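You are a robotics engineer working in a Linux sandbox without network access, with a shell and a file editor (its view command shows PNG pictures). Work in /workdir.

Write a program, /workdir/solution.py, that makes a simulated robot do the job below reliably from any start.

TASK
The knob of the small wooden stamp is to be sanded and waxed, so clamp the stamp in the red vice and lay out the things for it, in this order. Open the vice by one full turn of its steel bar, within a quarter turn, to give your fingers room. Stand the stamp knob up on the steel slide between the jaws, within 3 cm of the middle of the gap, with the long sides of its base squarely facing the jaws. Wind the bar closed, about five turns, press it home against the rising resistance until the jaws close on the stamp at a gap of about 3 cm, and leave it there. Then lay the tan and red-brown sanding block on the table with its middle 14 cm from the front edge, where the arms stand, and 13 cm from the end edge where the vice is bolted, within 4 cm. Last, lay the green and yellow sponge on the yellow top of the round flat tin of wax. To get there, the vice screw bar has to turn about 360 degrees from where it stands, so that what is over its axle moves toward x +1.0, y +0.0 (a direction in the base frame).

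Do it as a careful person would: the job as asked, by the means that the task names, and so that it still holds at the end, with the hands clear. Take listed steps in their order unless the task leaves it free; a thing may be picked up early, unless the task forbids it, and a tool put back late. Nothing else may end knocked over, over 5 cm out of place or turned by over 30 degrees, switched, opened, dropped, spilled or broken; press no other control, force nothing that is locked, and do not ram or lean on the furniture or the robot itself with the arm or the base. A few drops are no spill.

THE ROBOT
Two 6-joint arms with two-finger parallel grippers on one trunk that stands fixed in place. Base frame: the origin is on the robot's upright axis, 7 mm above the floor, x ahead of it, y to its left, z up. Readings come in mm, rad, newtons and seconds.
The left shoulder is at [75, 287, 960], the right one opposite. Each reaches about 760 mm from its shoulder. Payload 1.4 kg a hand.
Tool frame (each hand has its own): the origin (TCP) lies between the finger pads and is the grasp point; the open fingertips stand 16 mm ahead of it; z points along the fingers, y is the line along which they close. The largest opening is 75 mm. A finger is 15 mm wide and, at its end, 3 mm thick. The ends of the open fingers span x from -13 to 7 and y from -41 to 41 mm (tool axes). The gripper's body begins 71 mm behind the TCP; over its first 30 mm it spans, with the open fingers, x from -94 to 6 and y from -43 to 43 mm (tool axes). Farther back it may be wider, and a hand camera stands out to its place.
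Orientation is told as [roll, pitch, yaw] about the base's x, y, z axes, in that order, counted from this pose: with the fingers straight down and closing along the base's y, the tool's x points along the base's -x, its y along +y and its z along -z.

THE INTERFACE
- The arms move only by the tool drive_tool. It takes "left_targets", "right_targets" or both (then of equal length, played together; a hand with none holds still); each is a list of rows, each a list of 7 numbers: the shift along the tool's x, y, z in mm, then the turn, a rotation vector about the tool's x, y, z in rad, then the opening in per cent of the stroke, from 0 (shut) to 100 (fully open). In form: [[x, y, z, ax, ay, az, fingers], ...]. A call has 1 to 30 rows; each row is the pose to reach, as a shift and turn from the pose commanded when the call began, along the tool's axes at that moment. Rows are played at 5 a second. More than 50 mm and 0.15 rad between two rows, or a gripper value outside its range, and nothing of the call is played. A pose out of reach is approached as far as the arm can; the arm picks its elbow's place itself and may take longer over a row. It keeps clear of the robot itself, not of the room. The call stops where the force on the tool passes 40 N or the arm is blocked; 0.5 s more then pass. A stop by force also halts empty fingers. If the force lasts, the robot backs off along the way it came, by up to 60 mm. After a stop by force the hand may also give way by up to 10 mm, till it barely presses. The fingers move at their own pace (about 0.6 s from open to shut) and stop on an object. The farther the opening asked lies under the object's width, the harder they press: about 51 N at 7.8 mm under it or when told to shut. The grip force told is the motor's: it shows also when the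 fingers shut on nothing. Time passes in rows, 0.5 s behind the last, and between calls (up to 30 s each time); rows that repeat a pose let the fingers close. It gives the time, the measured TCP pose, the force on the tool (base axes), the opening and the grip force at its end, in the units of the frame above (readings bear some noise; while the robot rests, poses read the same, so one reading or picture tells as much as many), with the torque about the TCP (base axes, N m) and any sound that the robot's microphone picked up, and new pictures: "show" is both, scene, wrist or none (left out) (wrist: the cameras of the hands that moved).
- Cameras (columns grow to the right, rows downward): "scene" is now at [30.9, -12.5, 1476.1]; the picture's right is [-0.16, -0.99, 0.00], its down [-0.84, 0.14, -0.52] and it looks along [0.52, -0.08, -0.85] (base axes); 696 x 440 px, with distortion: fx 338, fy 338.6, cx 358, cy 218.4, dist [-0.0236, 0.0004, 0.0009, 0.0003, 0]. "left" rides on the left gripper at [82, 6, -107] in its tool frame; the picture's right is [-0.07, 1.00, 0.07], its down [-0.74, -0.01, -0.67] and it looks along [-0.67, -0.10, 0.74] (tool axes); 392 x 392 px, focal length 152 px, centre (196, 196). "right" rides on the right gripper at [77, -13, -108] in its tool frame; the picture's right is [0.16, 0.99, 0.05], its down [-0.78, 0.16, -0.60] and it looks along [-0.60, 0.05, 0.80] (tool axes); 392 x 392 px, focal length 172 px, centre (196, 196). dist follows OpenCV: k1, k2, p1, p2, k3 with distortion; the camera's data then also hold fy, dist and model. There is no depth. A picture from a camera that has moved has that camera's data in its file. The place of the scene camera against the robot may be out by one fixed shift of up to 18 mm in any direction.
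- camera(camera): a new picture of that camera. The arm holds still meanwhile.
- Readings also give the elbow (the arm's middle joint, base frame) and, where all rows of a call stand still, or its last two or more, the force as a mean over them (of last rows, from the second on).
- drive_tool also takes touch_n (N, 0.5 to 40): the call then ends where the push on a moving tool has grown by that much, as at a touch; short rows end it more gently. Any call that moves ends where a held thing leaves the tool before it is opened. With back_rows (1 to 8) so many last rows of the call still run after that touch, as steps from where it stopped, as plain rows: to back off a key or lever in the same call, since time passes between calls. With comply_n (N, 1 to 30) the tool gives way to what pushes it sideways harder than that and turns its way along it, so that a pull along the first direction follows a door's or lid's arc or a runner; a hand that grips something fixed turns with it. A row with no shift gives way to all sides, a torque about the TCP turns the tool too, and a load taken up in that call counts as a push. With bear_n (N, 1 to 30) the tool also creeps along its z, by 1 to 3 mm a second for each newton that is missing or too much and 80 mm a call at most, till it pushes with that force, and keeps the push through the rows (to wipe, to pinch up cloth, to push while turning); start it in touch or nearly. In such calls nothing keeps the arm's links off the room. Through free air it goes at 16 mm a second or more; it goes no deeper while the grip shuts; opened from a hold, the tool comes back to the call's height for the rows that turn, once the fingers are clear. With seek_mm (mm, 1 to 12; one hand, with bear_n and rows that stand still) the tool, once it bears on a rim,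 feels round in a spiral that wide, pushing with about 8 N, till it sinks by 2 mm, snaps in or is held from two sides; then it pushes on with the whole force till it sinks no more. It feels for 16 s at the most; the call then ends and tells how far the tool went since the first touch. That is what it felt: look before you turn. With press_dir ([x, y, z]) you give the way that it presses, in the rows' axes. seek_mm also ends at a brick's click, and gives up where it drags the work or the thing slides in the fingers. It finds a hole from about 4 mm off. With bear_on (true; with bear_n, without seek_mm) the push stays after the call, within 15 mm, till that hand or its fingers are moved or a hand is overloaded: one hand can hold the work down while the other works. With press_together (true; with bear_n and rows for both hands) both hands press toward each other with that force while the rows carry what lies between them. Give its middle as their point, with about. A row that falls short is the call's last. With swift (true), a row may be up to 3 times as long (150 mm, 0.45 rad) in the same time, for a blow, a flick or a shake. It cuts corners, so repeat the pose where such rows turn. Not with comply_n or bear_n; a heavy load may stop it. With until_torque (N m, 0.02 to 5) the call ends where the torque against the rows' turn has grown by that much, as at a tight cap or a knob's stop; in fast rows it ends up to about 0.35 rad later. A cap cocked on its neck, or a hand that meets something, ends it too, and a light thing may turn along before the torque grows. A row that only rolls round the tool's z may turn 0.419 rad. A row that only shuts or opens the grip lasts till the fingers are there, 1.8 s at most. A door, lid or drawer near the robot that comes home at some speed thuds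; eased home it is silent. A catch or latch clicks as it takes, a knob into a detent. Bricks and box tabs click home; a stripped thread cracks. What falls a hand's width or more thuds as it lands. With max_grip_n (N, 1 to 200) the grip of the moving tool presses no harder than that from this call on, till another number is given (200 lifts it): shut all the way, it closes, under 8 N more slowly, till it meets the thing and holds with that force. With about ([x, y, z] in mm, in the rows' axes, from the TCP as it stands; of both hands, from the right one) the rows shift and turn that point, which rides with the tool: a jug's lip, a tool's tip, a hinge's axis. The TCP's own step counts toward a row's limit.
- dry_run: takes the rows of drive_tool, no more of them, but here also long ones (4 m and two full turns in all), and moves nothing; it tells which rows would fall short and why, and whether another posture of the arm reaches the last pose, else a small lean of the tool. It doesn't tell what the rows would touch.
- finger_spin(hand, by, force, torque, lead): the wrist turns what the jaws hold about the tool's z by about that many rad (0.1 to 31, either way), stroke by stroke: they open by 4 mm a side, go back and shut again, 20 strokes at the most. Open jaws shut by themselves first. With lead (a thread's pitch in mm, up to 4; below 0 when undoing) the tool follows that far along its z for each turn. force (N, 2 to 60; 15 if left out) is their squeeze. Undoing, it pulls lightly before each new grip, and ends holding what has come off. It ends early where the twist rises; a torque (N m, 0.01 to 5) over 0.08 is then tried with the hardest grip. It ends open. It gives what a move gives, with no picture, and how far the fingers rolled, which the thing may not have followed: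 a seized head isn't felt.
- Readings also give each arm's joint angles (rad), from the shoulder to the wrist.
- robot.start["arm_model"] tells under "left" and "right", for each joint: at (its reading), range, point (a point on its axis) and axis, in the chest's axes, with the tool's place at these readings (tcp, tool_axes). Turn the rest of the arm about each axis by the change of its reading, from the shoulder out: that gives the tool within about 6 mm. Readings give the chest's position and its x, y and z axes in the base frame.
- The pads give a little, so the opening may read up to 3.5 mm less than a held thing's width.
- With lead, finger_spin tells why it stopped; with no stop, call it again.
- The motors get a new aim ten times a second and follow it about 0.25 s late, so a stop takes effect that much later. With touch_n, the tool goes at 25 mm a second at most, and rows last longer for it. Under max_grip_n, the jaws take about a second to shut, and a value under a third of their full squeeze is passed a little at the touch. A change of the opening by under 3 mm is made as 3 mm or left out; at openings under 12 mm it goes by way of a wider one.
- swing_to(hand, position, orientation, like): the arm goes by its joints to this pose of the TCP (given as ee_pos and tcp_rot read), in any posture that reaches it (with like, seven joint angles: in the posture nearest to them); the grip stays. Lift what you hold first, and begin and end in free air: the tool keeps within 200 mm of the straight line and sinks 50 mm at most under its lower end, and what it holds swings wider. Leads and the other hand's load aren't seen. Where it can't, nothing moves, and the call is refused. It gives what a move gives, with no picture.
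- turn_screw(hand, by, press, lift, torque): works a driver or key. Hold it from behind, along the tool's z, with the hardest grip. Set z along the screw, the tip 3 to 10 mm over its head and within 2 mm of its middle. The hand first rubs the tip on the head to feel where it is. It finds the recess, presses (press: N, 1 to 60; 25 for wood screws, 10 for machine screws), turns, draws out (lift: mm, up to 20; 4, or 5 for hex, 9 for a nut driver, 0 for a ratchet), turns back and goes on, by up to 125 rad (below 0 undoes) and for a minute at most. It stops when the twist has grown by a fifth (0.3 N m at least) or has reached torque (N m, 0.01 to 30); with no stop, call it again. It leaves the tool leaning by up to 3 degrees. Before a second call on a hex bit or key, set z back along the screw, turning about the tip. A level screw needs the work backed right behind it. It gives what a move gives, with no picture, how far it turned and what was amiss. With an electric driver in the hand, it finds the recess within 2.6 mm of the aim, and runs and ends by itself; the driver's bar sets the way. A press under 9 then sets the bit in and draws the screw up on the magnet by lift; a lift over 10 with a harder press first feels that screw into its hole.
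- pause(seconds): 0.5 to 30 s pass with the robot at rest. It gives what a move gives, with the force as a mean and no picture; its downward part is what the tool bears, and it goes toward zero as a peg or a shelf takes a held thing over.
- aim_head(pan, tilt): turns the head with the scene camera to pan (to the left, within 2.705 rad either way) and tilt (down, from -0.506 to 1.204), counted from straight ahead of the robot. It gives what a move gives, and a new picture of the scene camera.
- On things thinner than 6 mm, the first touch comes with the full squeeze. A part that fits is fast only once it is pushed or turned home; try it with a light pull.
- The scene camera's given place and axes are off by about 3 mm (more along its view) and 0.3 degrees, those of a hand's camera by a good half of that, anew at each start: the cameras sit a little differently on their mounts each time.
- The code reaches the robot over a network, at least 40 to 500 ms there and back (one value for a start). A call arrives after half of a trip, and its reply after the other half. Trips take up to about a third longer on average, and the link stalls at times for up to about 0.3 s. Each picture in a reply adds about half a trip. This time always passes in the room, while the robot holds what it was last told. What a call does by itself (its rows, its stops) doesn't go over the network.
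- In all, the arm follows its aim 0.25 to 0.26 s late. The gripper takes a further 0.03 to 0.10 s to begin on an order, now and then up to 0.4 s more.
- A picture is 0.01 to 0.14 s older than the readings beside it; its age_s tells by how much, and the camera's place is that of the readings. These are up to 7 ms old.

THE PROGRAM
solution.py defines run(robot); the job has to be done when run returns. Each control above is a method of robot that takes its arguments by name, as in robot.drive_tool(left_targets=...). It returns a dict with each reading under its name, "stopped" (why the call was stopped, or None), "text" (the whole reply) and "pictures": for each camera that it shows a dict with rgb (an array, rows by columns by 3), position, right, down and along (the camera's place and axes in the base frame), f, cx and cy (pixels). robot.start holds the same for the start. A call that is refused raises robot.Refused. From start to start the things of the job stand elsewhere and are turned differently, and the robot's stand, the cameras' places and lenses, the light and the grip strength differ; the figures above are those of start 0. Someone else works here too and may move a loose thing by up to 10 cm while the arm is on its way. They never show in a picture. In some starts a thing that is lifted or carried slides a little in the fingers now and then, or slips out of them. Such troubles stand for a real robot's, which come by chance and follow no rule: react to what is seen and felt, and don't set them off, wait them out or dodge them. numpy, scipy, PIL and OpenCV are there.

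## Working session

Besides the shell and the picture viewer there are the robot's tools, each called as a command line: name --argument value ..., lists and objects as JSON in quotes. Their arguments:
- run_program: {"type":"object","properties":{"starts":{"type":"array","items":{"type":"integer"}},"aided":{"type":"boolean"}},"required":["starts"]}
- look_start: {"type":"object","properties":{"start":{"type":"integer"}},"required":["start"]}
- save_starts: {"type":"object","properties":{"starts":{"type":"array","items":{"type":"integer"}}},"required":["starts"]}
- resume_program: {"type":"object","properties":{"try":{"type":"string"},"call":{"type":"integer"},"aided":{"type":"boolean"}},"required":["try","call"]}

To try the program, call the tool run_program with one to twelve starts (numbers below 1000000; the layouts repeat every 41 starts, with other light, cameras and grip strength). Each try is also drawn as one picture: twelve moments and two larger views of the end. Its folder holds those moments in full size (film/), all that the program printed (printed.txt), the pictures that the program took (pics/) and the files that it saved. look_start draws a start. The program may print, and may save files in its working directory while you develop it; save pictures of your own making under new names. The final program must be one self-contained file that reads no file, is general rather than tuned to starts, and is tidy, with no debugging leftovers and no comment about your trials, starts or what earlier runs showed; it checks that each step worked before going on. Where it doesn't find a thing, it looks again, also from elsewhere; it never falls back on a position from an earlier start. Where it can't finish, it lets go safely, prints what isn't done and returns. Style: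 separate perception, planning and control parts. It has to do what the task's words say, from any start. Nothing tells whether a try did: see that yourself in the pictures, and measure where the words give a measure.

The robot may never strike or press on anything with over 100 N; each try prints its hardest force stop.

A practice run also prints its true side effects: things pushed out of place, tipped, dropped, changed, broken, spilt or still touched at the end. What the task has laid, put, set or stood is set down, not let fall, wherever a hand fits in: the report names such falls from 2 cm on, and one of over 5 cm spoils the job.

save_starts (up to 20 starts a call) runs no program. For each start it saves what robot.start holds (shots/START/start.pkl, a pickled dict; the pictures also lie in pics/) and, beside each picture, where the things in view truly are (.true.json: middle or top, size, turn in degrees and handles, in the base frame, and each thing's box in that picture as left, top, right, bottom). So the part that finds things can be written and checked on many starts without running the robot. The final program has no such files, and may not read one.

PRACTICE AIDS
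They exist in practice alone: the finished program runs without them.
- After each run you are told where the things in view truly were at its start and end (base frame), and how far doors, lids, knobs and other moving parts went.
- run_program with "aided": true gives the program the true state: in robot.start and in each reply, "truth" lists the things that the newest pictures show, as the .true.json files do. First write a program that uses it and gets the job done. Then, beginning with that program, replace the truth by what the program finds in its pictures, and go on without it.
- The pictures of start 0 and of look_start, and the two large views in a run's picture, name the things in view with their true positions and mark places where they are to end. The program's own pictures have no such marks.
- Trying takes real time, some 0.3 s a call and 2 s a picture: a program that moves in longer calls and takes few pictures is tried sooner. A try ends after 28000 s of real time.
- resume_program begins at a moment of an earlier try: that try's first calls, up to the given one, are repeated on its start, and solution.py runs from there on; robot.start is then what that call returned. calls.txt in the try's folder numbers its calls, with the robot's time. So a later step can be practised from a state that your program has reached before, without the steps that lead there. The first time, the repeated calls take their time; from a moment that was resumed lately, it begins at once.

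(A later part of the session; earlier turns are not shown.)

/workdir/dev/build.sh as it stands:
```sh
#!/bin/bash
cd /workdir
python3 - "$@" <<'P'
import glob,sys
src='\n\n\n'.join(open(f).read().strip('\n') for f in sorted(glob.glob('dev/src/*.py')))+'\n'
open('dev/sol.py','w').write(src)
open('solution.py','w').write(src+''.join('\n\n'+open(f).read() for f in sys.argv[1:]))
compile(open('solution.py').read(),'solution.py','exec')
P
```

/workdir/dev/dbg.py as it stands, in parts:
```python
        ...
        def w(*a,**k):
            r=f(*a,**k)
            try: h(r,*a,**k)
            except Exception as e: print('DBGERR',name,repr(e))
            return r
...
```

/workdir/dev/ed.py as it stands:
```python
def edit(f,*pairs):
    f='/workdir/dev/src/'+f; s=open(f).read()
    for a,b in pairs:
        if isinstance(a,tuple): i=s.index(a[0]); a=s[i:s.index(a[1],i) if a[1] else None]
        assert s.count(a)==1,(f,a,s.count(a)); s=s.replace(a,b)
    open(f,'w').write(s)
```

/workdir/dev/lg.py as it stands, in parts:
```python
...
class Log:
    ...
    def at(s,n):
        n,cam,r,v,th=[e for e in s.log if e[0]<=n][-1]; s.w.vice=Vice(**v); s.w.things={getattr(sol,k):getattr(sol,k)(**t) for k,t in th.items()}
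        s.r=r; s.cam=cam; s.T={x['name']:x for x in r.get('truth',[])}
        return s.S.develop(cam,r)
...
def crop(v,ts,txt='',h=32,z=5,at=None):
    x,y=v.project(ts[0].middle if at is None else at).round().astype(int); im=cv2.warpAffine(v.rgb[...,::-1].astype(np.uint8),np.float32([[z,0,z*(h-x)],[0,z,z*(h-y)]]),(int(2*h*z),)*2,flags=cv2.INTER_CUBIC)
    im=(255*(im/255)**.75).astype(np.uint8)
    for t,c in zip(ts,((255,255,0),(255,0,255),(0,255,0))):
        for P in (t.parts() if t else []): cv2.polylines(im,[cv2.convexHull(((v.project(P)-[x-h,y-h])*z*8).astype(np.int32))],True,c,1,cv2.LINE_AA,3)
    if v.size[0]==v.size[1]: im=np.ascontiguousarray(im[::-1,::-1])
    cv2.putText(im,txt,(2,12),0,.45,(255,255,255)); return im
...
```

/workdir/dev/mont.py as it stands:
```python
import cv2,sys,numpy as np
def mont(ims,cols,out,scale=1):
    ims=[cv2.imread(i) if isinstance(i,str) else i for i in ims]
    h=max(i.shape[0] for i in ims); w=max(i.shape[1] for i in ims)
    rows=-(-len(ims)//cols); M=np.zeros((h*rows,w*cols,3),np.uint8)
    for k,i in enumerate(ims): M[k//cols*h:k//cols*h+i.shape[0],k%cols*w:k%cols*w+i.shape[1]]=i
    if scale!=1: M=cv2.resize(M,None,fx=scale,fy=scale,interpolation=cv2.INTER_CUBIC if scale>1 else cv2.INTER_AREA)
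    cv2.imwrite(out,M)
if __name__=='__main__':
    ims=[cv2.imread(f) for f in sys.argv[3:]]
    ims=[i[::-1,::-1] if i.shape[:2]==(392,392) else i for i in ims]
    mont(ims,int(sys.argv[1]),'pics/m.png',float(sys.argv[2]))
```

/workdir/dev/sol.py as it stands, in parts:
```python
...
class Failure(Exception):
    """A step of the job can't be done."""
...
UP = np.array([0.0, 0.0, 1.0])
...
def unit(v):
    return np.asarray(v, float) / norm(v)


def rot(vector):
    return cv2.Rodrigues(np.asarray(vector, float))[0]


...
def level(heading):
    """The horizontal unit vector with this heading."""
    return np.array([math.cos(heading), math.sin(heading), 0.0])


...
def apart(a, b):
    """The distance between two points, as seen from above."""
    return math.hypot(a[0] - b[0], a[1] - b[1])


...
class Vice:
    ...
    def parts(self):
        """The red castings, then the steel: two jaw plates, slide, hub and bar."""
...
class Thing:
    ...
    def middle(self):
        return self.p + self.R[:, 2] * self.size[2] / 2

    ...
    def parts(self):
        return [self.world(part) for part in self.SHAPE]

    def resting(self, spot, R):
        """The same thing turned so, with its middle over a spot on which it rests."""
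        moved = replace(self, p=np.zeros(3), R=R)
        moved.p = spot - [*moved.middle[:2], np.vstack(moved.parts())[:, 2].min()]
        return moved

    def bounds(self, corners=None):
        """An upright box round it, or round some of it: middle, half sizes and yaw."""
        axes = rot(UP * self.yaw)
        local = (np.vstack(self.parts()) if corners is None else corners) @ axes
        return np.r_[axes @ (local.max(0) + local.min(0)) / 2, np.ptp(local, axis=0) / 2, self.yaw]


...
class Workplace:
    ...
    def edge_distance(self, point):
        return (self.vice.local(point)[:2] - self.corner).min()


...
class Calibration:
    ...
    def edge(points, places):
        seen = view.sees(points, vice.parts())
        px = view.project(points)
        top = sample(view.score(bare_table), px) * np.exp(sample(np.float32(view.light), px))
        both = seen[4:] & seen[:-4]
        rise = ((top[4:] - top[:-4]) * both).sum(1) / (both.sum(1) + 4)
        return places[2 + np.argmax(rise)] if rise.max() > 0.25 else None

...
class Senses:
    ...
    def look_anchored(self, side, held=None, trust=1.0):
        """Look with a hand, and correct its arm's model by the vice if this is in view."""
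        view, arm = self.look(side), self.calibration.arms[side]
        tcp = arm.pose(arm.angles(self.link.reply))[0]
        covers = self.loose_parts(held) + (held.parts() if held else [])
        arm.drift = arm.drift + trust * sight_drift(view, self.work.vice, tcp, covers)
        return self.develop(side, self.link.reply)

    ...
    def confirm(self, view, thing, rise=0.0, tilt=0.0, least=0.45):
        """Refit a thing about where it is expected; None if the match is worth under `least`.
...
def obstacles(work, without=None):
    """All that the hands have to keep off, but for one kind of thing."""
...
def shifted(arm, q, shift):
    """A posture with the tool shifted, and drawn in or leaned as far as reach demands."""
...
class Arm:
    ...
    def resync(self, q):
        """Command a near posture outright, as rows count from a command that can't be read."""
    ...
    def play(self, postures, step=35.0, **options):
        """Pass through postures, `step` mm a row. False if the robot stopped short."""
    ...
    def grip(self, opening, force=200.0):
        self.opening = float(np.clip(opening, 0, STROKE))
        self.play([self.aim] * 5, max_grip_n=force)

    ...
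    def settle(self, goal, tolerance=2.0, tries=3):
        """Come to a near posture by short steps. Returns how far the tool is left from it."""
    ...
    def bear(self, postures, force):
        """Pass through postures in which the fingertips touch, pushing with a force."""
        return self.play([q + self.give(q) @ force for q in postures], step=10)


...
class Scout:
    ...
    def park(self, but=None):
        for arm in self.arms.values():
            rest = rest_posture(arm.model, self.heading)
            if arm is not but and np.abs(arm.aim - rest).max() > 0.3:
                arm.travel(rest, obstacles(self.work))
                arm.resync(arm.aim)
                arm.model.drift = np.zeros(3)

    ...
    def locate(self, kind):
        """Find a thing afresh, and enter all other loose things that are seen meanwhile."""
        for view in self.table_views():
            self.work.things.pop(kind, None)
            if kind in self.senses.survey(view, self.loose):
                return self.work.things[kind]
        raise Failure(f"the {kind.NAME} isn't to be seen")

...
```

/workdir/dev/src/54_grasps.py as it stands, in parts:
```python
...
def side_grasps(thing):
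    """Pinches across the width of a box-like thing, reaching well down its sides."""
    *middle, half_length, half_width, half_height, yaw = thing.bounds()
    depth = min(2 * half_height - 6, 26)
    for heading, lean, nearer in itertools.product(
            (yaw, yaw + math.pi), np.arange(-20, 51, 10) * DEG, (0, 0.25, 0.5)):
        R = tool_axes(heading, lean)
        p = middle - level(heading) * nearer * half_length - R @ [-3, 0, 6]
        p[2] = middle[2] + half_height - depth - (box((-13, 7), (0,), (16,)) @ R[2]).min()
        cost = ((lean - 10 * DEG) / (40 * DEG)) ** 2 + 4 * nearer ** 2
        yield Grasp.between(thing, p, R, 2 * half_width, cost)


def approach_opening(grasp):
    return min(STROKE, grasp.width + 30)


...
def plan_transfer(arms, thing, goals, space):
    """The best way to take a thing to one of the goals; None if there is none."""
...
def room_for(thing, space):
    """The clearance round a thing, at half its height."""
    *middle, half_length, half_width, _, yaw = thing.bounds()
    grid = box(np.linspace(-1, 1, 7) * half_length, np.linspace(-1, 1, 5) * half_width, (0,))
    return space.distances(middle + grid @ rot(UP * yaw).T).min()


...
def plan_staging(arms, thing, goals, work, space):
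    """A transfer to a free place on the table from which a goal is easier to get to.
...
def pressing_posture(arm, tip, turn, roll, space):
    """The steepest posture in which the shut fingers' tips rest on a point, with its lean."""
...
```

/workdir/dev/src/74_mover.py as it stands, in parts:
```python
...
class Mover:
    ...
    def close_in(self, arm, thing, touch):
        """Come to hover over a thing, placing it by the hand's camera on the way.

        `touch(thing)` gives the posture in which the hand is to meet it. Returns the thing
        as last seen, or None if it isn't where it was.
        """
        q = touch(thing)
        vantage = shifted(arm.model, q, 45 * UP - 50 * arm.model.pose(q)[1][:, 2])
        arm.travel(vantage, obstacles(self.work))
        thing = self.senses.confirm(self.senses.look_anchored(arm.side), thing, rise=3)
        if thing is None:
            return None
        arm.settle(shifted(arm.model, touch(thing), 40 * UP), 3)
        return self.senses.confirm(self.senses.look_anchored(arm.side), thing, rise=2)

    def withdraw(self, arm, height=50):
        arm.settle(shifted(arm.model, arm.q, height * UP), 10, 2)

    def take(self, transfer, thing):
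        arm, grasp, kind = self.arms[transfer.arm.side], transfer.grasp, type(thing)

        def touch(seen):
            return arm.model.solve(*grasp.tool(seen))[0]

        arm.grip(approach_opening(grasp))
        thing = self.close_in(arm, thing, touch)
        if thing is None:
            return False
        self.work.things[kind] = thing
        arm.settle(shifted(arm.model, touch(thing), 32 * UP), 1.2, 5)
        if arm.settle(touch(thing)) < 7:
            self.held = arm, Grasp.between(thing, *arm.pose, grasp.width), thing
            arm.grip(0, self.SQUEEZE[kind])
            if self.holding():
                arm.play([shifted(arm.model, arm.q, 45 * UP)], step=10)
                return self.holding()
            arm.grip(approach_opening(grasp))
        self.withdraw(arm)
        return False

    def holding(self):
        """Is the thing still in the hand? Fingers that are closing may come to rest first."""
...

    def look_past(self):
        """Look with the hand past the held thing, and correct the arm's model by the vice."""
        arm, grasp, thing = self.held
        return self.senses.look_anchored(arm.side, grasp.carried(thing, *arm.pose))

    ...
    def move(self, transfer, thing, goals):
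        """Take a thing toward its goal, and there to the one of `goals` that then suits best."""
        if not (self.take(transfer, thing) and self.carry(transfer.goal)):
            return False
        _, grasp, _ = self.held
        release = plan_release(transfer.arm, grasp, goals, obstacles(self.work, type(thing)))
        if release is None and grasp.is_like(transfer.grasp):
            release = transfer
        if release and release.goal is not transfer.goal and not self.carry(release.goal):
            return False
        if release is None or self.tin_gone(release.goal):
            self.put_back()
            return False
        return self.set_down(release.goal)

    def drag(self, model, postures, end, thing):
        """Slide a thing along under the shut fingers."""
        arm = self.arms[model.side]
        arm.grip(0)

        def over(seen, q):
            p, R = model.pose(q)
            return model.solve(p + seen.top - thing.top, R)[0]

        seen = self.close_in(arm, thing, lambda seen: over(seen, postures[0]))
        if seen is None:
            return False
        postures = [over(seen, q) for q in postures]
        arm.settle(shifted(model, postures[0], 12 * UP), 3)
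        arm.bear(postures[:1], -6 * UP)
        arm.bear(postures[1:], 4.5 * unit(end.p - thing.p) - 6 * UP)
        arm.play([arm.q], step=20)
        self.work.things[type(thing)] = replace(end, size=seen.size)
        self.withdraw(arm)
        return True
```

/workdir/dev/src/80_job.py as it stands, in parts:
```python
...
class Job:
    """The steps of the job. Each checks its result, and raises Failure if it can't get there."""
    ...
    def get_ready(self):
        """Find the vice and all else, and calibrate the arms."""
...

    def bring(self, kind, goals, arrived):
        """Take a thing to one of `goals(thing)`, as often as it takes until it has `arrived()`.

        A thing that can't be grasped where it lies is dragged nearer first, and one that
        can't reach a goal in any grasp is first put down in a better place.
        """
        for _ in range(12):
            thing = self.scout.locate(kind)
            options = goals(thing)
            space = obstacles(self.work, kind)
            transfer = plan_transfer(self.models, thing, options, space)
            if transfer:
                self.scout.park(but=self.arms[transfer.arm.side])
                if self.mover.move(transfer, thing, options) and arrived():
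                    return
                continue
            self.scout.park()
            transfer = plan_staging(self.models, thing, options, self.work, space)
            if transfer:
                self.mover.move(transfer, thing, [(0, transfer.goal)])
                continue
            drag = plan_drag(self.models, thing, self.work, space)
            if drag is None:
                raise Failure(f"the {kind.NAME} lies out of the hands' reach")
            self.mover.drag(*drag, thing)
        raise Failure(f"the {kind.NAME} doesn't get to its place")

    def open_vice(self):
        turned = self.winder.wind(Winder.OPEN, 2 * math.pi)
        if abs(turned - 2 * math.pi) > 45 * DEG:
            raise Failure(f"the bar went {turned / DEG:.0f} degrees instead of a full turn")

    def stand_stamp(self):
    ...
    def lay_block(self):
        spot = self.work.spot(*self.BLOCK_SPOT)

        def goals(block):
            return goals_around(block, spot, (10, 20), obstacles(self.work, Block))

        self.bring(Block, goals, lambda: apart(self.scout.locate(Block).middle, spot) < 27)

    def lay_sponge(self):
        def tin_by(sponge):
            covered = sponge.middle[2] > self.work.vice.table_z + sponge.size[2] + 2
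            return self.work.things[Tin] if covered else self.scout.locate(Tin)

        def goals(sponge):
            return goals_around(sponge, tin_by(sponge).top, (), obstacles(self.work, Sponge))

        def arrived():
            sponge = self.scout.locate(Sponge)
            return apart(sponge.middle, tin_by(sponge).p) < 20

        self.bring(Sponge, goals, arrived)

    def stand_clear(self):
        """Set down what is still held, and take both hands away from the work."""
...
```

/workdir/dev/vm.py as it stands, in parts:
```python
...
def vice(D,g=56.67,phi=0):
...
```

```bash
cd /workdir; awk '/SET sanding/{p=1} p{print}' runs/031_start233/dbg.txt | sed -E 's/ +/ /g' | cut -c1-130; awk '/loc sanding/{p=1} p{print} /SET sand/{exit}' runs/031_start234/dbg.txt | sed -E 's/ +/ /g' | cut -c1-130
```

```text
#574 SET sanding block True [-235 118 2] y-24 t0 off [2.6 0.7 1.7]
#577 loc sanding block [-224 112 0] y-25 t0
#578 loc sponge [-194 296 0] y-82 t0
#579 loc tin [-313 328 0] y4 t0
#582 drift l [0. 0. 0.]
#598 TAKE sponge left cost 2.2 True width 28.8 of 68
#603 past q0.00 m0 [0. 0. 0.] q0.00 m0 [0. 0. 0.]
#603 held q0.22 m24 None None
#615 SET sponge True [-314 330 22] y-52 t0 off [-0.3 2.2 -2.2]
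#618 find tin None
#618 loc sponge [-328 325 57] y-55 t90
#618 cpu 129
#471 loc sanding block [ 71 313 0] y-37 t0
#474 drift l [-0. 0. -0.]
#484 settle 26.0/2.0 [-9.2 0.1 24.3]
#487 TAKE sanding block left cost 3.0 False width 75.0 of 58
#490 loc sanding block [127 299 0] y-37 t0
#509 DRAG left True 120 mm 0 [ 4 315 0] y-37 t0
#512 loc sanding block [ 4 318 0] y-37 t0
#527 TAKE sanding block left cost 2.3 True width 55.4 of 58
#529 past q0.88 m38 [-2. -0. 1.] q0.88 m38 [-2. -0. 1.]
#529 held q0.87 m94 [-227 130 45] y-36 t1 (array([-2.5, 0.5, -4. ]), array([-1.3, 0.5, -0.7]))
#544 SET sanding block True [-223 126 -1] y-37 t1 off [ 3.5 -3.2 -1. ]
```

View /workdir/runs/031_start233/film.png

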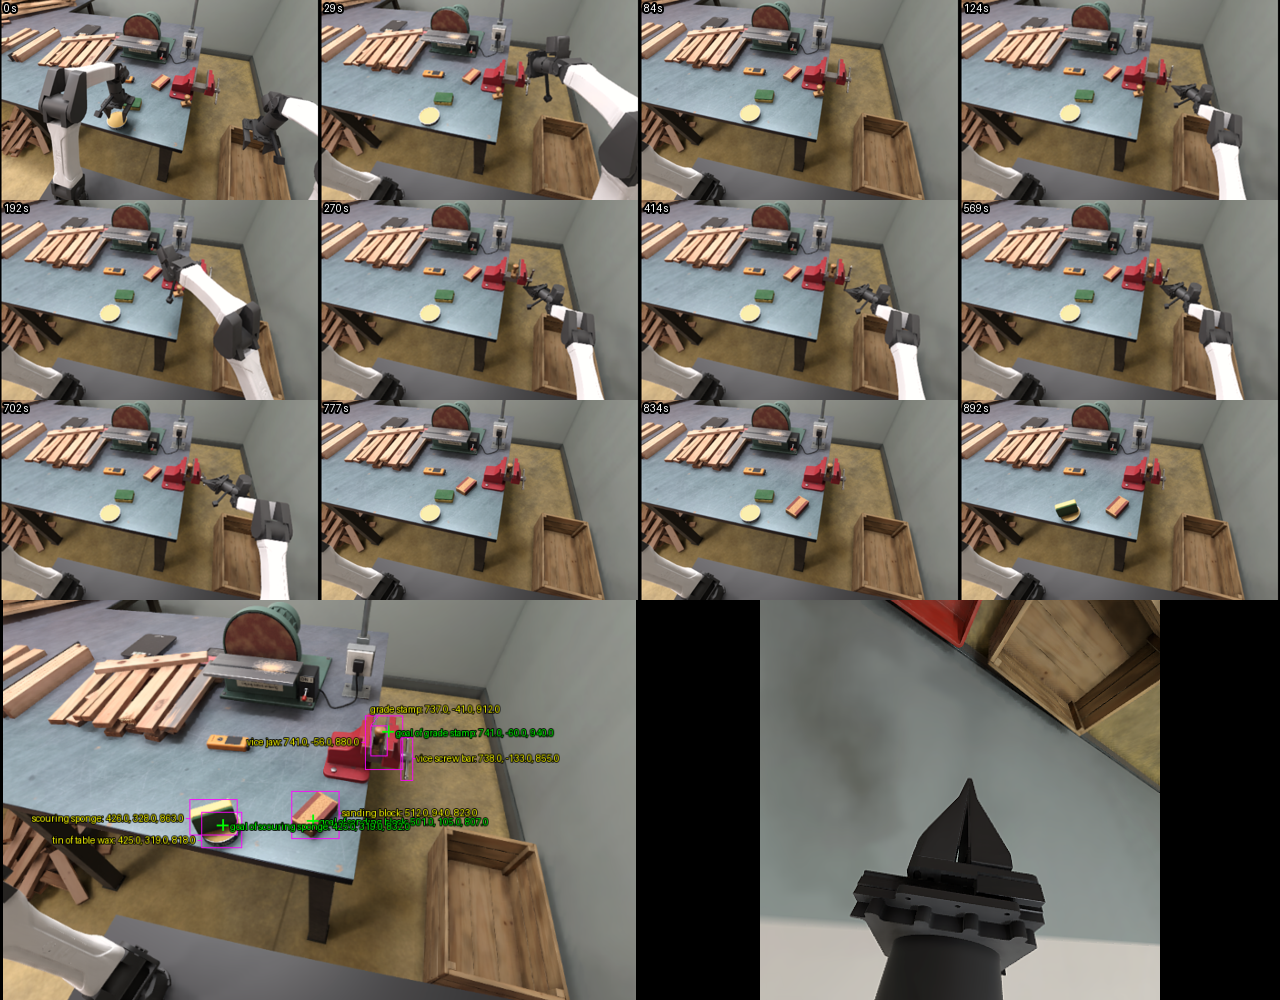

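```bash
cd /workdir && awk -F'[# ]' '$2>=586 && $2<=615' runs/031_start233/trace.txt | sed -E 's/ +/ /g; s/<move<bring|<settle//; s/dq \[[^]]*\]//' | cut -c1-130; echo;  awk -F'[# ]' '$2>=478 && $2<=487' runs/031_start234/trace.txt | sed -E 's/ +/ /g; s/<move<bring|<settle//; s/dq \[[^]]*\]//' | cut -c1-130; python3 dev/lg.py 1 031_start233 | tail -c 200;  python3 dev/lg.py 1 031_start234 | tail -c 400
```

```text
#586 l nudge<close_in [-200.8 309.8 63.5] aim [-1.4 -0.5 -8.3]  w 74.9 F [ 0.1 0.2 -2.4] sp 32
#587 l trim<close_in [-200.9 310.2 60.9] aim [-2.3 0.3 -8.2]  w 74.9 F [ 0.1 0.1 -2.4] sp 33
#589 l nudge<take [-208.1 310.5 49.7] aim [ 3.4 -0.5 7.7]  w 74.9 F [ 0.3 -0.2 2.2] sp 39
#590 l trim<take [-205.8 310.1 52.8] aim [ 3.8 -0.9 7.1]  w 74.9 F [ 0.3 -0.2 2. ] sp 39
#591 l nudge<take [-203.3 310. 40.9] aim [ -1.3 -0.9 -10.7]  w 74.9 F [ 0.3 0.1 -3.3] sp 43
#592 l nudge<take [-206.5 309.1 16.4] aim [-0.6 -0.3 -6.7]  w 74.9 F [ 0.4 0.1 -2.2] sp 47
#593 l trim<take [-205.8 309.5 17.7] aim [ 0.1 -0. -4.4]  w 74.9 F [ 0.2 0.1 -1.4] sp 46
#594 l trim<take [-204.7 309.4 19.7] aim [-0.3 0.3 -4.1]  w 74.9 F [ 0.2 0.1 -1.3] sp 45
#595 l grip<take<move [-205.1 309.5 18.5] aim [ 0.1 0.2 -2.8]  w 28.8 F [ 0. 0.1 -0.8] sp 45
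#596 l grip<holding<take [-205.1 309.5 18.5] aim [ 0.1 0.2 -2.8]  w 28.8 F [ 0. 0.1 -0.8] sp 45
#597 l take [-207.3 309.5 53.5] aim [ 2.2 -0.1 10. ]  w 28.8 F [ 0.3 -0.2 2.8] sp 32
#598 l grip<holding<take [-207.3 309.5 53.5] aim [ 2.2 -0.1 10. ]  w 28.8 F [ 0.3 -0.2 2.8] sp 32
#599 l carry [-326.3 343.3 88.1] aim [-2. 1.1 -4.5]  w 28.8 F [ 0.1 0.4 -2.1] sp 137
#600 l grip<holding<carry [-326.8 343.3 87.8] aim [-1.4 1.1 -4.1]  w 28.8 F [ 0.2 0.4 -2. ] sp 137
#601 l nudge<carry [-329.3 343.9 79.8] aim [-0.9 1.6 -2.2]  w 28.8 F [-0.1 0.4 -1. ] sp 139
#602 l grip<holding<check_hold [-329.3 343.6 79.8] aim [-0.9 1.9 -2.2]  w 28.8 F [-0.1 0.5 -1. ] sp 139
#606 l nudge<set_down [-327. 344.4 60.4] aim [-2.9 2. -3.9]  w 28.8 F [-0. 0.5 -1.9] sp 146
#607 l grip<holding<set_down [-327.5 345.2 60.2] aim [-2.4 1.2 -3.7]  w 28.8 F [ 0. 0.3 -1.8] sp 146
#608 l set_down [-328.6 344.7 54.8] aim [-2.1 0.9 -3.9]  w 28.8 F [ 0.1 0.3 -2. ] sp 150
#609 l set_down [-328. 345.1 51.3] aim [-2.8 0.5 -4.3]  w 28.8 F [ 0.1 0.2 -2.2] sp 151
#610 l set_down [-328.6 345.8 46.9] aim [-2.3 -0.2 -3.9]  w 28.8 F [ 0.1 0.1 -2. ] sp 153
#611 l set_down [-328.1 345.8 46.9] aim [-2.9 0.4 -3.8]  w 28.8 F [-0. 0.2 -1.8] sp 153
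#612 l grip<set_down<move [-328.6 346.4 46.5] aim [-2.4 -0.2 -3.4]  w 74.9 F [-0. 0. -1.6] sp 153
#613 l nudge<withdraw [-330.5 346. 60.5] aim [2.6 0.5 6.2]  w 74.9 F [-0.1 -0.1 3. ] sp 148
#614 l nudge<withdraw [-327.5 346. 78.7] aim [2.1 1. 7.2]  w 74.9 F [-0.3 -0.2 3.5] sp 139
#615 l nudge<withdraw [-329.5 346.6 97.2] aim [2.6 0.9 6.5]  w 74.9 F [-0.2 -0.2 3.1] sp 132

#478 l nudge<close_in [ 59.8 309.6 61.2] aim [-0.4 -0.5 -6.2]  w 75.0 F [ 0.8 -0.2 -1.5] sp 18
#479 l trim<close_in [ 59.7 309.5 61.2] aim [-2.3 -0.3 -8.4]  w 75.0 F [ 0.8 -0.2 -1.7] sp 18
#481 l nudge<take [ 68.1 303.9 53.6] aim [-1.2 -1.1 -6.3]  w 75.0 F [ 0. -0. -1.2] sp 13
#482 l nudge<take [ 73.6 295.9 50.5] aim [-1.3 -1. -6.2]  w 75.0 F [-0.3 -0.1 -1. ] sp 7
#483 l nudge<take [ 74.6 296.9 43.6] aim [ 2.2 -2.2 -15.1]  w 74.7 F [ 2.9 -1.3 -4. ] sp 3
#484 l nudge<take [ 72.8 295.9 43. ] aim [ 10.4 -2.7 -39.3]  w 73.9 F [ 9.4 -4.2 -11.4] sp 1
#485 l nudge<withdraw [ 82.7 294.3 73.4] aim [ 2.2 -1.2 11.1]  w 75.0 F [-1.3 0.6 2. ] sp 3
#486 l nudge<withdraw [ 61.3 296.4 78.9] aim [ 2.3 -0.9 8.8]  w 75.0 F [-0.7 0.5 1.6] sp 8
#487 l nudge<withdraw [ 54.8 296.8 95.7] aim [ 0.5 -0.6 7.3]  w 75.0 F [-0.4 0.4 1.4] sp 13
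, 'r'), (527, 's'), (530, 'l'), (534, 'l'), (545, 's'), (548, 'l'), (552, 'l'), (561, 'l'), (577, 's'), (578, 's'), (579, 's'), (582, 'l'), (588, 'l'), (603, 'l'), (604, 'l'), (605, 's'), (618, 's')]
'), (271, 'r'), (291, 'r'), (311, 'r'), (324, 'r'), (343, 'r'), (362, 'r'), (375, 'r'), (395, 'r'), (414, 'r'), (426, 'r'), (446, 'r'), (465, 'r'), (468, 'r'), (471, 's'), (474, 'l'), (480, 'l'), (490, 's'), (493, 'l'), (501, 'l'), (512, 's'), (515, 'l'), (520, 'l'), (529, 'l'), (547, 's'), (548, 's'), (549, 's'), (552, 'l'), (557, 'l'), (566, 'l'), (568, 'l'), (569, 'l'), (570, 's'), (583, 's')]
```

```bash
cd /workdir && cat > dev/t47.py <<'E'
from lg import *
ims=[]
for a in sys.argv[1:]:
  d,K,ns=a.split(':'); g=Log(d); K=getattr(sol,K)
  for n in map(int,ns.split(',')):
    v=g.at(n); t=g.w.things[K]; s=g.S.confirm(v,t,rise=2,least=0.1)
    ims.append(crop(v,[t,s],str(n),h=100,z=1.4))
mont(ims,4,'pics/m.png',1)
E
python3 dev/t47.py 031_start234:Block:474,480 031_start233:Sponge:582,588; sed -n 1,75p dev/src/22_things.py; sed -n 160,259p dev/src/54_grasps.py
```

```text
def slab(length, width, zs, corner):
    """A box with rounded upright edges."""
    return np.array([[sx * (length / 2 - corner + x), sy * (width / 2 - corner + y), z]
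                     for sx in (-1, 1) for sy in (-1, 1) for x, y in ring(corner, 8)[:3]
                     for z in zs])


@dataclass(eq=False)
class Thing:
    """A loose thing: the middle of its foot, its axes (x along its length) and its size."""

    p: np.ndarray
    R: np.ndarray
    size: np.ndarray

    NAME, NOMINAL, SHAPE = "", (1, 1, 1), ()
    TOPPLED = ()            # turns from upright in which it can also rest
    SIZE_SPREAD = 0.002     # how far its size may be from that which the vice's scale gives

    @property
    def yaw(self):
        return heading_of(self.R[:, 0 if abs(self.R[2, 0]) < 0.7 else 2])

    @property
    def tilt(self):
        return math.acos(min(1.0, self.R[2, 2]))

    @property
    def lying(self):
        return abs(self.R[2, 2]) < 0.7

    @property
    def middle(self):
        return self.p + self.R[:, 2] * self.size[2] / 2

    @property
    def top(self):
        return self.p + self.R[:, 2] * self.size[2]

    def world(self, nominal):
        return self.p + np.asarray(nominal) * self.size / self.NOMINAL @ self.R.T

    def parts(self):
        return [self.world(part) for part in self.SHAPE]

    def resting(self, spot, R):
        """The same thing turned so, with its middle over a spot on which it rests."""
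        moved = replace(self, p=np.zeros(3), R=R)
        moved.p = spot - [*moved.middle[:2], np.vstack(moved.parts())[:, 2].min()]
        return moved

    def bounds(self, corners=None):
        """An upright box round it, or round some of it: middle, half sizes and yaw."""
        axes = rot(UP * self.yaw)
        local = (np.vstack(self.parts()) if corners is None else corners) @ axes
        return np.r_[axes @ (local.max(0) + local.min(0)) / 2, np.ptp(local, axis=0) / 2, self.yaw]


class Stamp(Thing):
    NAME, NOMINAL = "stamp", (52, 30, 76)
    SHAPE = (slab(52, 30, (3, 20), 2), lathe([(7, 20), (7, 48)], 10),
             lathe([(8, 44), (12, 52), (14.5, 60), (15, 65), (13, 71), (8, 75), (3, 76)], 14),
             slab(48, 26, (0, 3), 2))
    TOPPLED = (rot([math.pi / 2, 0, 0]), rot([0, 103 * DEG, 0]), rot([72 * DEG, 0, 0]))
    KNOB = (0, 0, 63.5)


class Block(Thing):
    NAME, NOMINAL = "sanding block", (110, 62, 30)
    SHAPE = (slab(110, 62, (0, 30), 4),)
    TOPPLED = (rot([math.pi, 0, 0]), rot([math.pi / 2, 0, 0]))
    SIZE_SPREAD = 0.03


class Sponge(Thing):
def goals_around(thing, spot, misses, space):
    """Poses, turned any way, in which a thing rests on a spot or misses it by little."""
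    spots = [spot] + [spot + [x, y, 0] for miss in misses for x, y in ring(miss, 6)]
    goals = []
    for place, turn in itertools.product(spots, np.arange(-180, 180, 15) * DEG):
        goal = thing.resting(place, rot(UP * turn) @ thing.R)
        room = room_for(goal, space)
        if room > 5:
            goals.append((norm(place - spot) / 6 + 0.2 * abs(turn) + 10 / room, goal))
    return sorted(goals, key=lambda goal: goal[0])


def plan_staging(arms, thing, goals, work, space):
    """A transfer to a free place on the table from which a goal is easier to get to.

    A toppled stamp is stood up there, or else turned so that it can be stood up next.
    """
    picks = plan_picks(arms, thing, space)[:24]
    spots = [work.spot(u, v) for u in range(70, 330, 45) for v in range(70, 420, 55)]

    def transfers(R):
        for spot, turn in itertools.product(spots, np.arange(0, 360, 20) * DEG):
            pose = thing.resting(spot, rot(UP * turn) @ R)
            if room_for(pose, space) > 0.9 * pose.bounds()[5]:
                costs = [cost + effort(arm, *grasp.tool(pose), space, balls)
                         for cost, arm, grasp in picks]
                if min(costs) < math.inf:
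                    yield Transfer(*picks[np.argmin(costs)][1:], pose, min(costs))

    def best(R, onward_cost):
        options = sorted(transfers(R), key=lambda transfer: transfer.cost)
        options = options[:15] + options[15::1 + len(options) // 15]
        costs = [transfer.cost + onward_cost(transfer.goal) for transfer in options]
        return options[np.argmin(costs)] if min(costs, default=math.inf) < math.inf else None

    def to_goal(pose):
        onward = plan_transfer(arms, pose, goals, space)
        return onward.cost if onward else math.inf

    def from_top(pose):
        return min((cost for cost, _, grasp in plan_picks(arms, pose, space)
                    if grasp.R[2, 2] < -0.55), default=math.inf)

    if not picks:
        return None
    balls = hand_balls(release_opening(picks[0][2]))
    if isinstance(thing, Stamp) and thing.lying:
        return best(np.eye(3), to_goal) or best(thing.R, from_top)
    return best(thing.R, to_goal)


def pressing_posture(arm, tip, turn, roll, space):
    """The steepest posture in which the shut fingers' tips rest on a point, with its lean."""
    for spare, lean in itertools.product((14, 4), np.arange(35, 71, 2.5) * DEG):
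        R = tool_axes(heading_of(tip - arm.mount) + turn, lean, roll)
        q = arm.reach(tip - R @ FINGERTIP, R, spare, 0.15)
        if q is not None and space.arm_room(arm, q, hand_balls(0)) > 5:
            return q, lean
    return None, math.inf


def plan_drag(arms, thing, work, space):
    """A way to slide a flat thing, under the fingertips, to where it can be grasped.

    Returns the arm, its postures along the way and the thing at the end, or None.
    """
    @lru_cache(None)
    def slid(heading, distance):
        """The thing after such a slide, the room round it, and the cost of grasping it."""
        pose = replace(thing, p=thing.p + distance * level(heading))
        picks = plan_picks(arms, pose, space) if distance >= 40 else []
        return pose, room_for(pose, space), picks[0][0] if picks else math.inf

    middle, half, (yaw,) = np.split(thing.bounds(), (3, 6))
    axes, options = rot(UP * yaw), []
    spots = box((-0.55, 0, 0.55), np.arange(-2, 3) / 4, (1,))
    stances = itertools.product((0, -15 * DEG, 15 * DEG), (math.pi / 2, -math.pi / 2))
    for arm, spot, stance in itertools.product(arms, spots, stances):
        tip = middle + axes @ (spot * half)
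        lean = pressing_posture(arm, tip, *stance, space)[1]
        for bearing in np.arange(-75, 76, 15) * DEG if lean < math.inf else ():
            heading = heading_of(arm.mount - middle) + bearing
            tipping = np.abs(spot + 0.8 * half[2] * (level(heading) @ axes) / half)[:2].max()
            if tipping < 1.1:
                cost = (lean / (60 * DEG)) ** 6 + abs(bearing) + tipping ** 6 + 4 * abs(stance[0])
                options.append((cost, arm, tip, stance, heading))
    best, limit, first_room = None, math.inf, min(10, room_for(thing, space) - 2)
    for cost, arm, tip, stance, heading in sorted(options, key=lambda option: option[0]):
        postures, least_room = [], first_room
        for distance in range(0, 300, 20):
            pose, room, pick_cost = slid(heading, distance)
            postures.append(pressing_posture(arm, tip + pose.p - thing.p, *stance, space)[0])
            least_room = min(least_room, room)
            so_far = cost + distance / 200 + (first_room - least_room) / 3
            if (so_far + 1 > limit or postures[-1] is None or least_room < -20
                    or work.edge_distance(pose.middle) < 70):
                break
            if so_far + pick_cost < limit:
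                best, limit = (arm, list(postures), pose), so_far + pick_cost
    return best
```

View /workdir/pics/m.png

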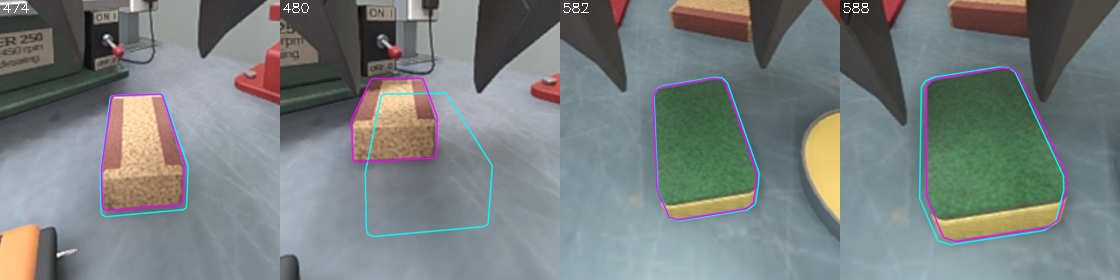

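```bash
cd /workdir && cat > /tmp/e.py <<'E'
import sys; sys.path.insert(0,'/workdir/dev')
from ed import edit
edit('54_grasps.py',("min(2 * half_height - 6, 26)","min(2 * half_height - 6, 21)"),
('''def plan_drag(arms''','''def plan_tipping(arms, thing, work, space):
    """A way to push over a flat thing that stands on its edge, told as by `plan_drag`."""
    *middle, _, half_width, half_height, yaw = thing.bounds()
    options = []
    for arm, side, roll in itertools.product(arms, (-1, 1), (math.pi / 2, -math.pi / 2)):
        way = level(yaw + side * math.pi / 2)
        end = thing.resting(middle - half_height * UP + (half_width + half_height) * way,
                            rot(np.cross(UP, way) * math.pi / 2) @ thing.R)
        tips = middle + (half_height - 16) * UP + np.outer((-half_width - 25, 0, 25), way)
        postures, leans = zip(*(pressing_posture(arm, tip, 0, roll, space) for tip in tips))
        room = min(room_for(end, space), work.edge_distance(end.middle) - 50, 30)
        options.append((max(leans) - room / 30, arm, postures, end))
    cost, *best = min(options, key=lambda option: option[0])
    return best if cost < math.inf else None


def plan_drag(arms'''))
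edit('74_mover.py',
(("        thing = self.senses.confirm(self.senses.look_anchored(arm.side), thing, rise=3)","    def withdraw"),
'''        seen = self.senses.confirm(self.senses.look_anchored(arm.side), thing, rise=3)
        if not in_place(seen):
            return None
        arm.settle(shifted(arm.model, touch(seen), 40 * UP), 3)
        seen = self.senses.confirm(self.senses.look_anchored(arm.side), seen, rise=2)
        return seen if in_place(seen) else None

'''),
('''        q = touch(thing)
''','''        def in_place(found):
            return found is not None and apart(found.middle, thing.middle) < 30

        q = touch(thing)
'''),
('''            if self.holding():
                arm.play([shifted''','''            if self.holding() and not self.rolled():
                arm.play([shifted'''),
('''            arm.grip(approach_opening(grasp))
        self.withdraw(arm)''','''            arm.grip(approach_opening(grasp))
            self.held = None
        self.withdraw(arm)'''),
('''    def look_past(self):''','''    def rolled(self):
        """Has the held thing rolled over, so that the fingers have it by a thinner side?"""
        arm, grasp, _ = self.held
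        return arm.width < 0.6 * grasp.width

    def look_past(self):'''),
("if release is None or self.tin_gone","if release is None or self.rolled() or self.tin_gone"),
('"""Slide a thing along under the shut fingers."""','"""Slide a thing along under the shut fingers, or push it over if it stands on edge."""'),
("p + seen.top - thing.top, R","p + seen.middle - thing.middle, R"),
('''        arm.bear(postures[:1], -6 * UP)
        arm.bear(postures[1:], 4.5 * unit(end.p - thing.p) - 6 * UP)
''','''        press = 0.0 if thing.lying else 6.0
        arm.bear(postures[:1], -press * UP)
        arm.bear(postures[1:], press * (0.75 * unit(end.p - thing.p) - UP))
'''))
edit('80_job.py',(("    def bring(","    def open_vice"),'''    def bring(self, kind, goals, arrived):
        """Take a thing to one of `goals(thing)`, as often as it takes until it has `arrived()`."""
        for _ in range(12):
            thing = self.scout.locate(kind)
            if self.advance(thing, goals(thing)) and arrived():
                return
        raise Failure(f"the {kind.NAME} doesn't get to its place")

    def advance(self, thing, goals):
        """Make the next move with a thing. Returns whether it was set down at a goal.

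        A flat thing on its edge is first pushed over. One that can't reach a goal in any grasp
        is first put in a better place, and one that can't be grasped is dragged nearer.
        """
        space = obstacles(self.work, type(thing))
        on_edge = thing.lying and not isinstance(thing, Stamp)
        push = plan_tipping(self.models, thing, self.work, space) if on_edge else None
        if push is None:
            direct = plan_transfer(self.models, thing, goals, space)
            transfer = direct or plan_staging(self.models, thing, goals, self.work, space)
            if transfer:
                self.scout.park(but=self.arms[transfer.arm.side])
                moved = self.mover.move(transfer, thing, goals if direct else [(0, transfer.goal)])
                return moved and transfer is direct
            push = plan_drag(self.models, thing, self.work, space)
        if push is None:
            raise Failure(f"the {thing.NAME} lies out of the hands' reach")
        self.scout.park()
        self.mover.drag(*push, thing)
        return False

'''),
('''        self.bring(Block, goals, lambda: apart(self.scout.locate(Block).middle, spot) < 27)
''','''        def arrived():
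            block = self.scout.locate(Block)
            return not block.lying and apart(block.middle, spot) < 27

        self.bring(Block, goals, arrived)
'''),
("return apart(sponge.middle, tin_by(sponge).p) < 20","return not sponge.lying and apart(sponge.middle, tin_by(sponge).p) < 20"),
("""            covered = sponge.middle[2] > self.work.vice.table_z + sponge.size[2] + 2
""","""            covered = sponge.parts()[0][:, 2].min() > self.work.vice.table_z + 15
"""))
E
python3 /tmp/e.py; sed -i 's/\.lying/.on_side/g; s/def lying/def on_side/' dev/src/*.py; cat > dev/e12.py <<'E'
def _run(robot):
    job=Job(robot); job.arms['left'].resync(job.arms['left'].q); job.arms['left'].grip(75)
    job.get_ready(); job.scout.loose.remove(Stamp); job.work.things.pop(Stamp,None); job.lay_sponge(); job.stand_clear()
E
dev/build.sh dev/dbg.py dev/e12.py
```

```text
(no output)
```

resume_program --try "031_start233" --call 596

```text
start 233: the program crashed; ended at 863 s after 0 calls; force stops 0; side effects: wax pad is still touched; picture: runs/032_start233/film.png
truly, at the start (base frame, mm): vice screw bar middle [738.0, -164.0, 855.0], turned to 3400.0 degrees (shut 0.0, open 200.0); grade stamp middle [627.0, -4.0, 846.0], turned 116.0 degrees; vice jaw middle [740.0, -86.0, 880.0], slid to 58.9 (shut 0.0, open 83.0); sanding block middle [759.0, 170.0, 823.0], turned -24.0 degrees; right front corner of the table top [504.0, 209.0, 807.0], turned -92.0 degrees; scouring sponge middle [548.0, 284.0, 824.0]; tin of table wax middle [425.0, 319.0, 818.0], turned 12.0 degrees; moisture meter middle [734.0, 407.0, 820.0], turned -86.0 degrees
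truly, at the end (base frame, mm): vice screw bar middle [738.0, -133.0, 855.0], turned to 1617.3 degrees (shut 0.0, open 200.0); grade stamp middle [737.0, -41.0, 912.0], turned 170.0 degrees; vice jaw middle [741.0, -56.0, 880.0], slid to 28.0 (shut 0.0, open 83.0); sanding block middle [512.0, 94.0, 823.0], turned -27.0 degrees; right front corner of the table top [504.0, 209.0, 807.0], turned -92.0 degrees; scouring sponge middle [549.0, 294.0, 841.0]; tin of table wax middle [425.0, 319.0, 818.0], turned 12.0 degrees; moisture meter middle [734.0, 407.0, 820.0], turned -86.0 degrees; sander switch middle [976.0, 216.0, 867.0], turned to -22.0 degrees (shut -22.0, open 22.0)
truly, parts that move: vice screw bar turns from 0 (shut) to 200 (open) degrees: 3400 at the start, 1617.3 to 3757.6 on the way, 1617.3 at the end; vice jaw slides from 0 (shut) to 83 (open) mm: 58.9 at the start, 28 to 65.1 on the way, 28 at the end; sander switch turns from -22 (shut) to 22 (open) degrees: -22 at the start, -22 to -22 on the way, -22 at the end; sanding disc turns from 0 (shut) to 360 (open) degrees: 0 at the start, 0 to 0 on the way, 0 at the end
Traceback (most recent call last):
  File "solution.py", line 2387, in run
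    try: _run(robot)
         ~~~~^^^^^^^
  File "solution.py", line 2397, in _run
    job=Job(robot); job.arms['left'].resync(job.arms['left'].q); job.arms['left'].grip(75)
  File "solution.py", line 2305, in w
    r=f(*a,**k)
  File "solution.py", line 2155, in __init__
    self.senses = Senses(self.link, {s: arm.model for s, arm in self.arms.items()}, self.work)
                  ~~~~~~^^^^^^^^^^^^^^^^^^^^^^^^^^^^^^^^^^^^^^^^^^^^^^^^^^^^^^^^^^^^^^^^^^^^^^
  File "solution.py", line 956, in __init__
    self.eye = np.array(link.reply["pictures"]["scene"]["position"])
                        ~~~~~~~~~~~~~~~~~~~~~~^^^^^^^^^
KeyError: 'scene'

During handling of the above exception, another exception occurred:

Traceback (most recent call last):
  File "solution.py", line 2389, in run
    j=G['job']; P('cpu %.0f'%time.process_time()); pickle.dump(dict(log=LOG,x=j.senses.calibration.x,corner=j.work.corner,clutter=j.work.clutter),open('log.pkl','wb'))
      ~^^^^^^^
KeyError: 'job'
```

resume_program --try "031_start233" --call 618

```text
start 233: the program crashed; ended at 1196 s after 149 calls; force stops 0; side effects: wax tin was pushed out of place; picture: runs/033_start233/film.png
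truly, at the start (base frame, mm): vice screw bar middle [738.0, -164.0, 855.0], turned to 3400.0 degrees (shut 0.0, open 200.0); grade stamp middle [627.0, -4.0, 846.0], turned 116.0 degrees; vice jaw middle [740.0, -86.0, 880.0], slid to 58.9 (shut 0.0, open 83.0); sanding block middle [759.0, 170.0, 823.0], turned -24.0 degrees; right front corner of the table top [504.0, 209.0, 807.0], turned -92.0 degrees; scouring sponge middle [548.0, 284.0, 824.0]; tin of table wax middle [425.0, 319.0, 818.0], turned 12.0 degrees; moisture meter middle [734.0, 407.0, 820.0], turned -86.0 degrees
truly, at the end (base frame, mm): vice screw bar middle [738.0, -133.0, 855.0], turned to 1617.3 degrees (shut 0.0, open 200.0); grade stamp middle [737.0, -41.0, 912.0], turned 170.0 degrees; vice jaw middle [741.0, -56.0, 880.0], slid to 28.0 (shut 0.0, open 83.0); sanding block middle [512.0, 94.0, 823.0], turned -27.0 degrees; right front corner of the table top [504.0, 209.0, 807.0], turned -92.0 degrees; scouring sponge middle [438.0, 390.0, 824.0]; tin of table wax middle [405.0, 264.0, 818.0], turned -1.0 degrees
truly, parts that move: vice screw bar turns from 0 (shut) to 200 (open) degrees: 3400 at the start, 1617.3 to 3400 on the way, 1617.3 at the end; vice jaw slides from 0 (shut) to 83 (open) mm: 58.9 at the start, 28 to 58.9 on the way, 28 at the end; sander switch turns from -22 (shut) to 22 (open) degrees: -22 at the start, -22 to -22 on the way, -22 at the end; moisture meter power key slides from 0 (shut) to 2 (open) mm: -0 at the start, -0 to -0 on the way, -0 at the end
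#11 find stamp None
#36 find stamp None
Traceback (most recent call last):
  File "solution.py", line 2387, in run
    try: _run(robot)
         ~~~~^^^^^^^
  File "solution.py", line 2398, in _run
    job.get_ready(); job.scout.loose.remove(Stamp); job.work.things.pop(Stamp,None); job.lay_sponge(); job.stand_clear()
                                                                                     ~~~~~~~~~~~~~~^^
  File "solution.py", line 2260, in lay_sponge
    self.bring(Sponge, goals, arrived)
    ~~~~~~~~~~^^^^^^^^^^^^^^^^^^^^^^^^
  File "solution.py", line 2176, in bring
    if self.advance(thing, goals(thing)) and arrived():
       ~~~~~~~~~~~~^^^^^^^^^^^^^^^^^^^^^
  File "solution.py", line 2198, in advance
    raise Failure(f"the {thing.NAME} lies out of the hands' reach")
<run_path>.Failure: the sponge lies out of the hands' reach
```

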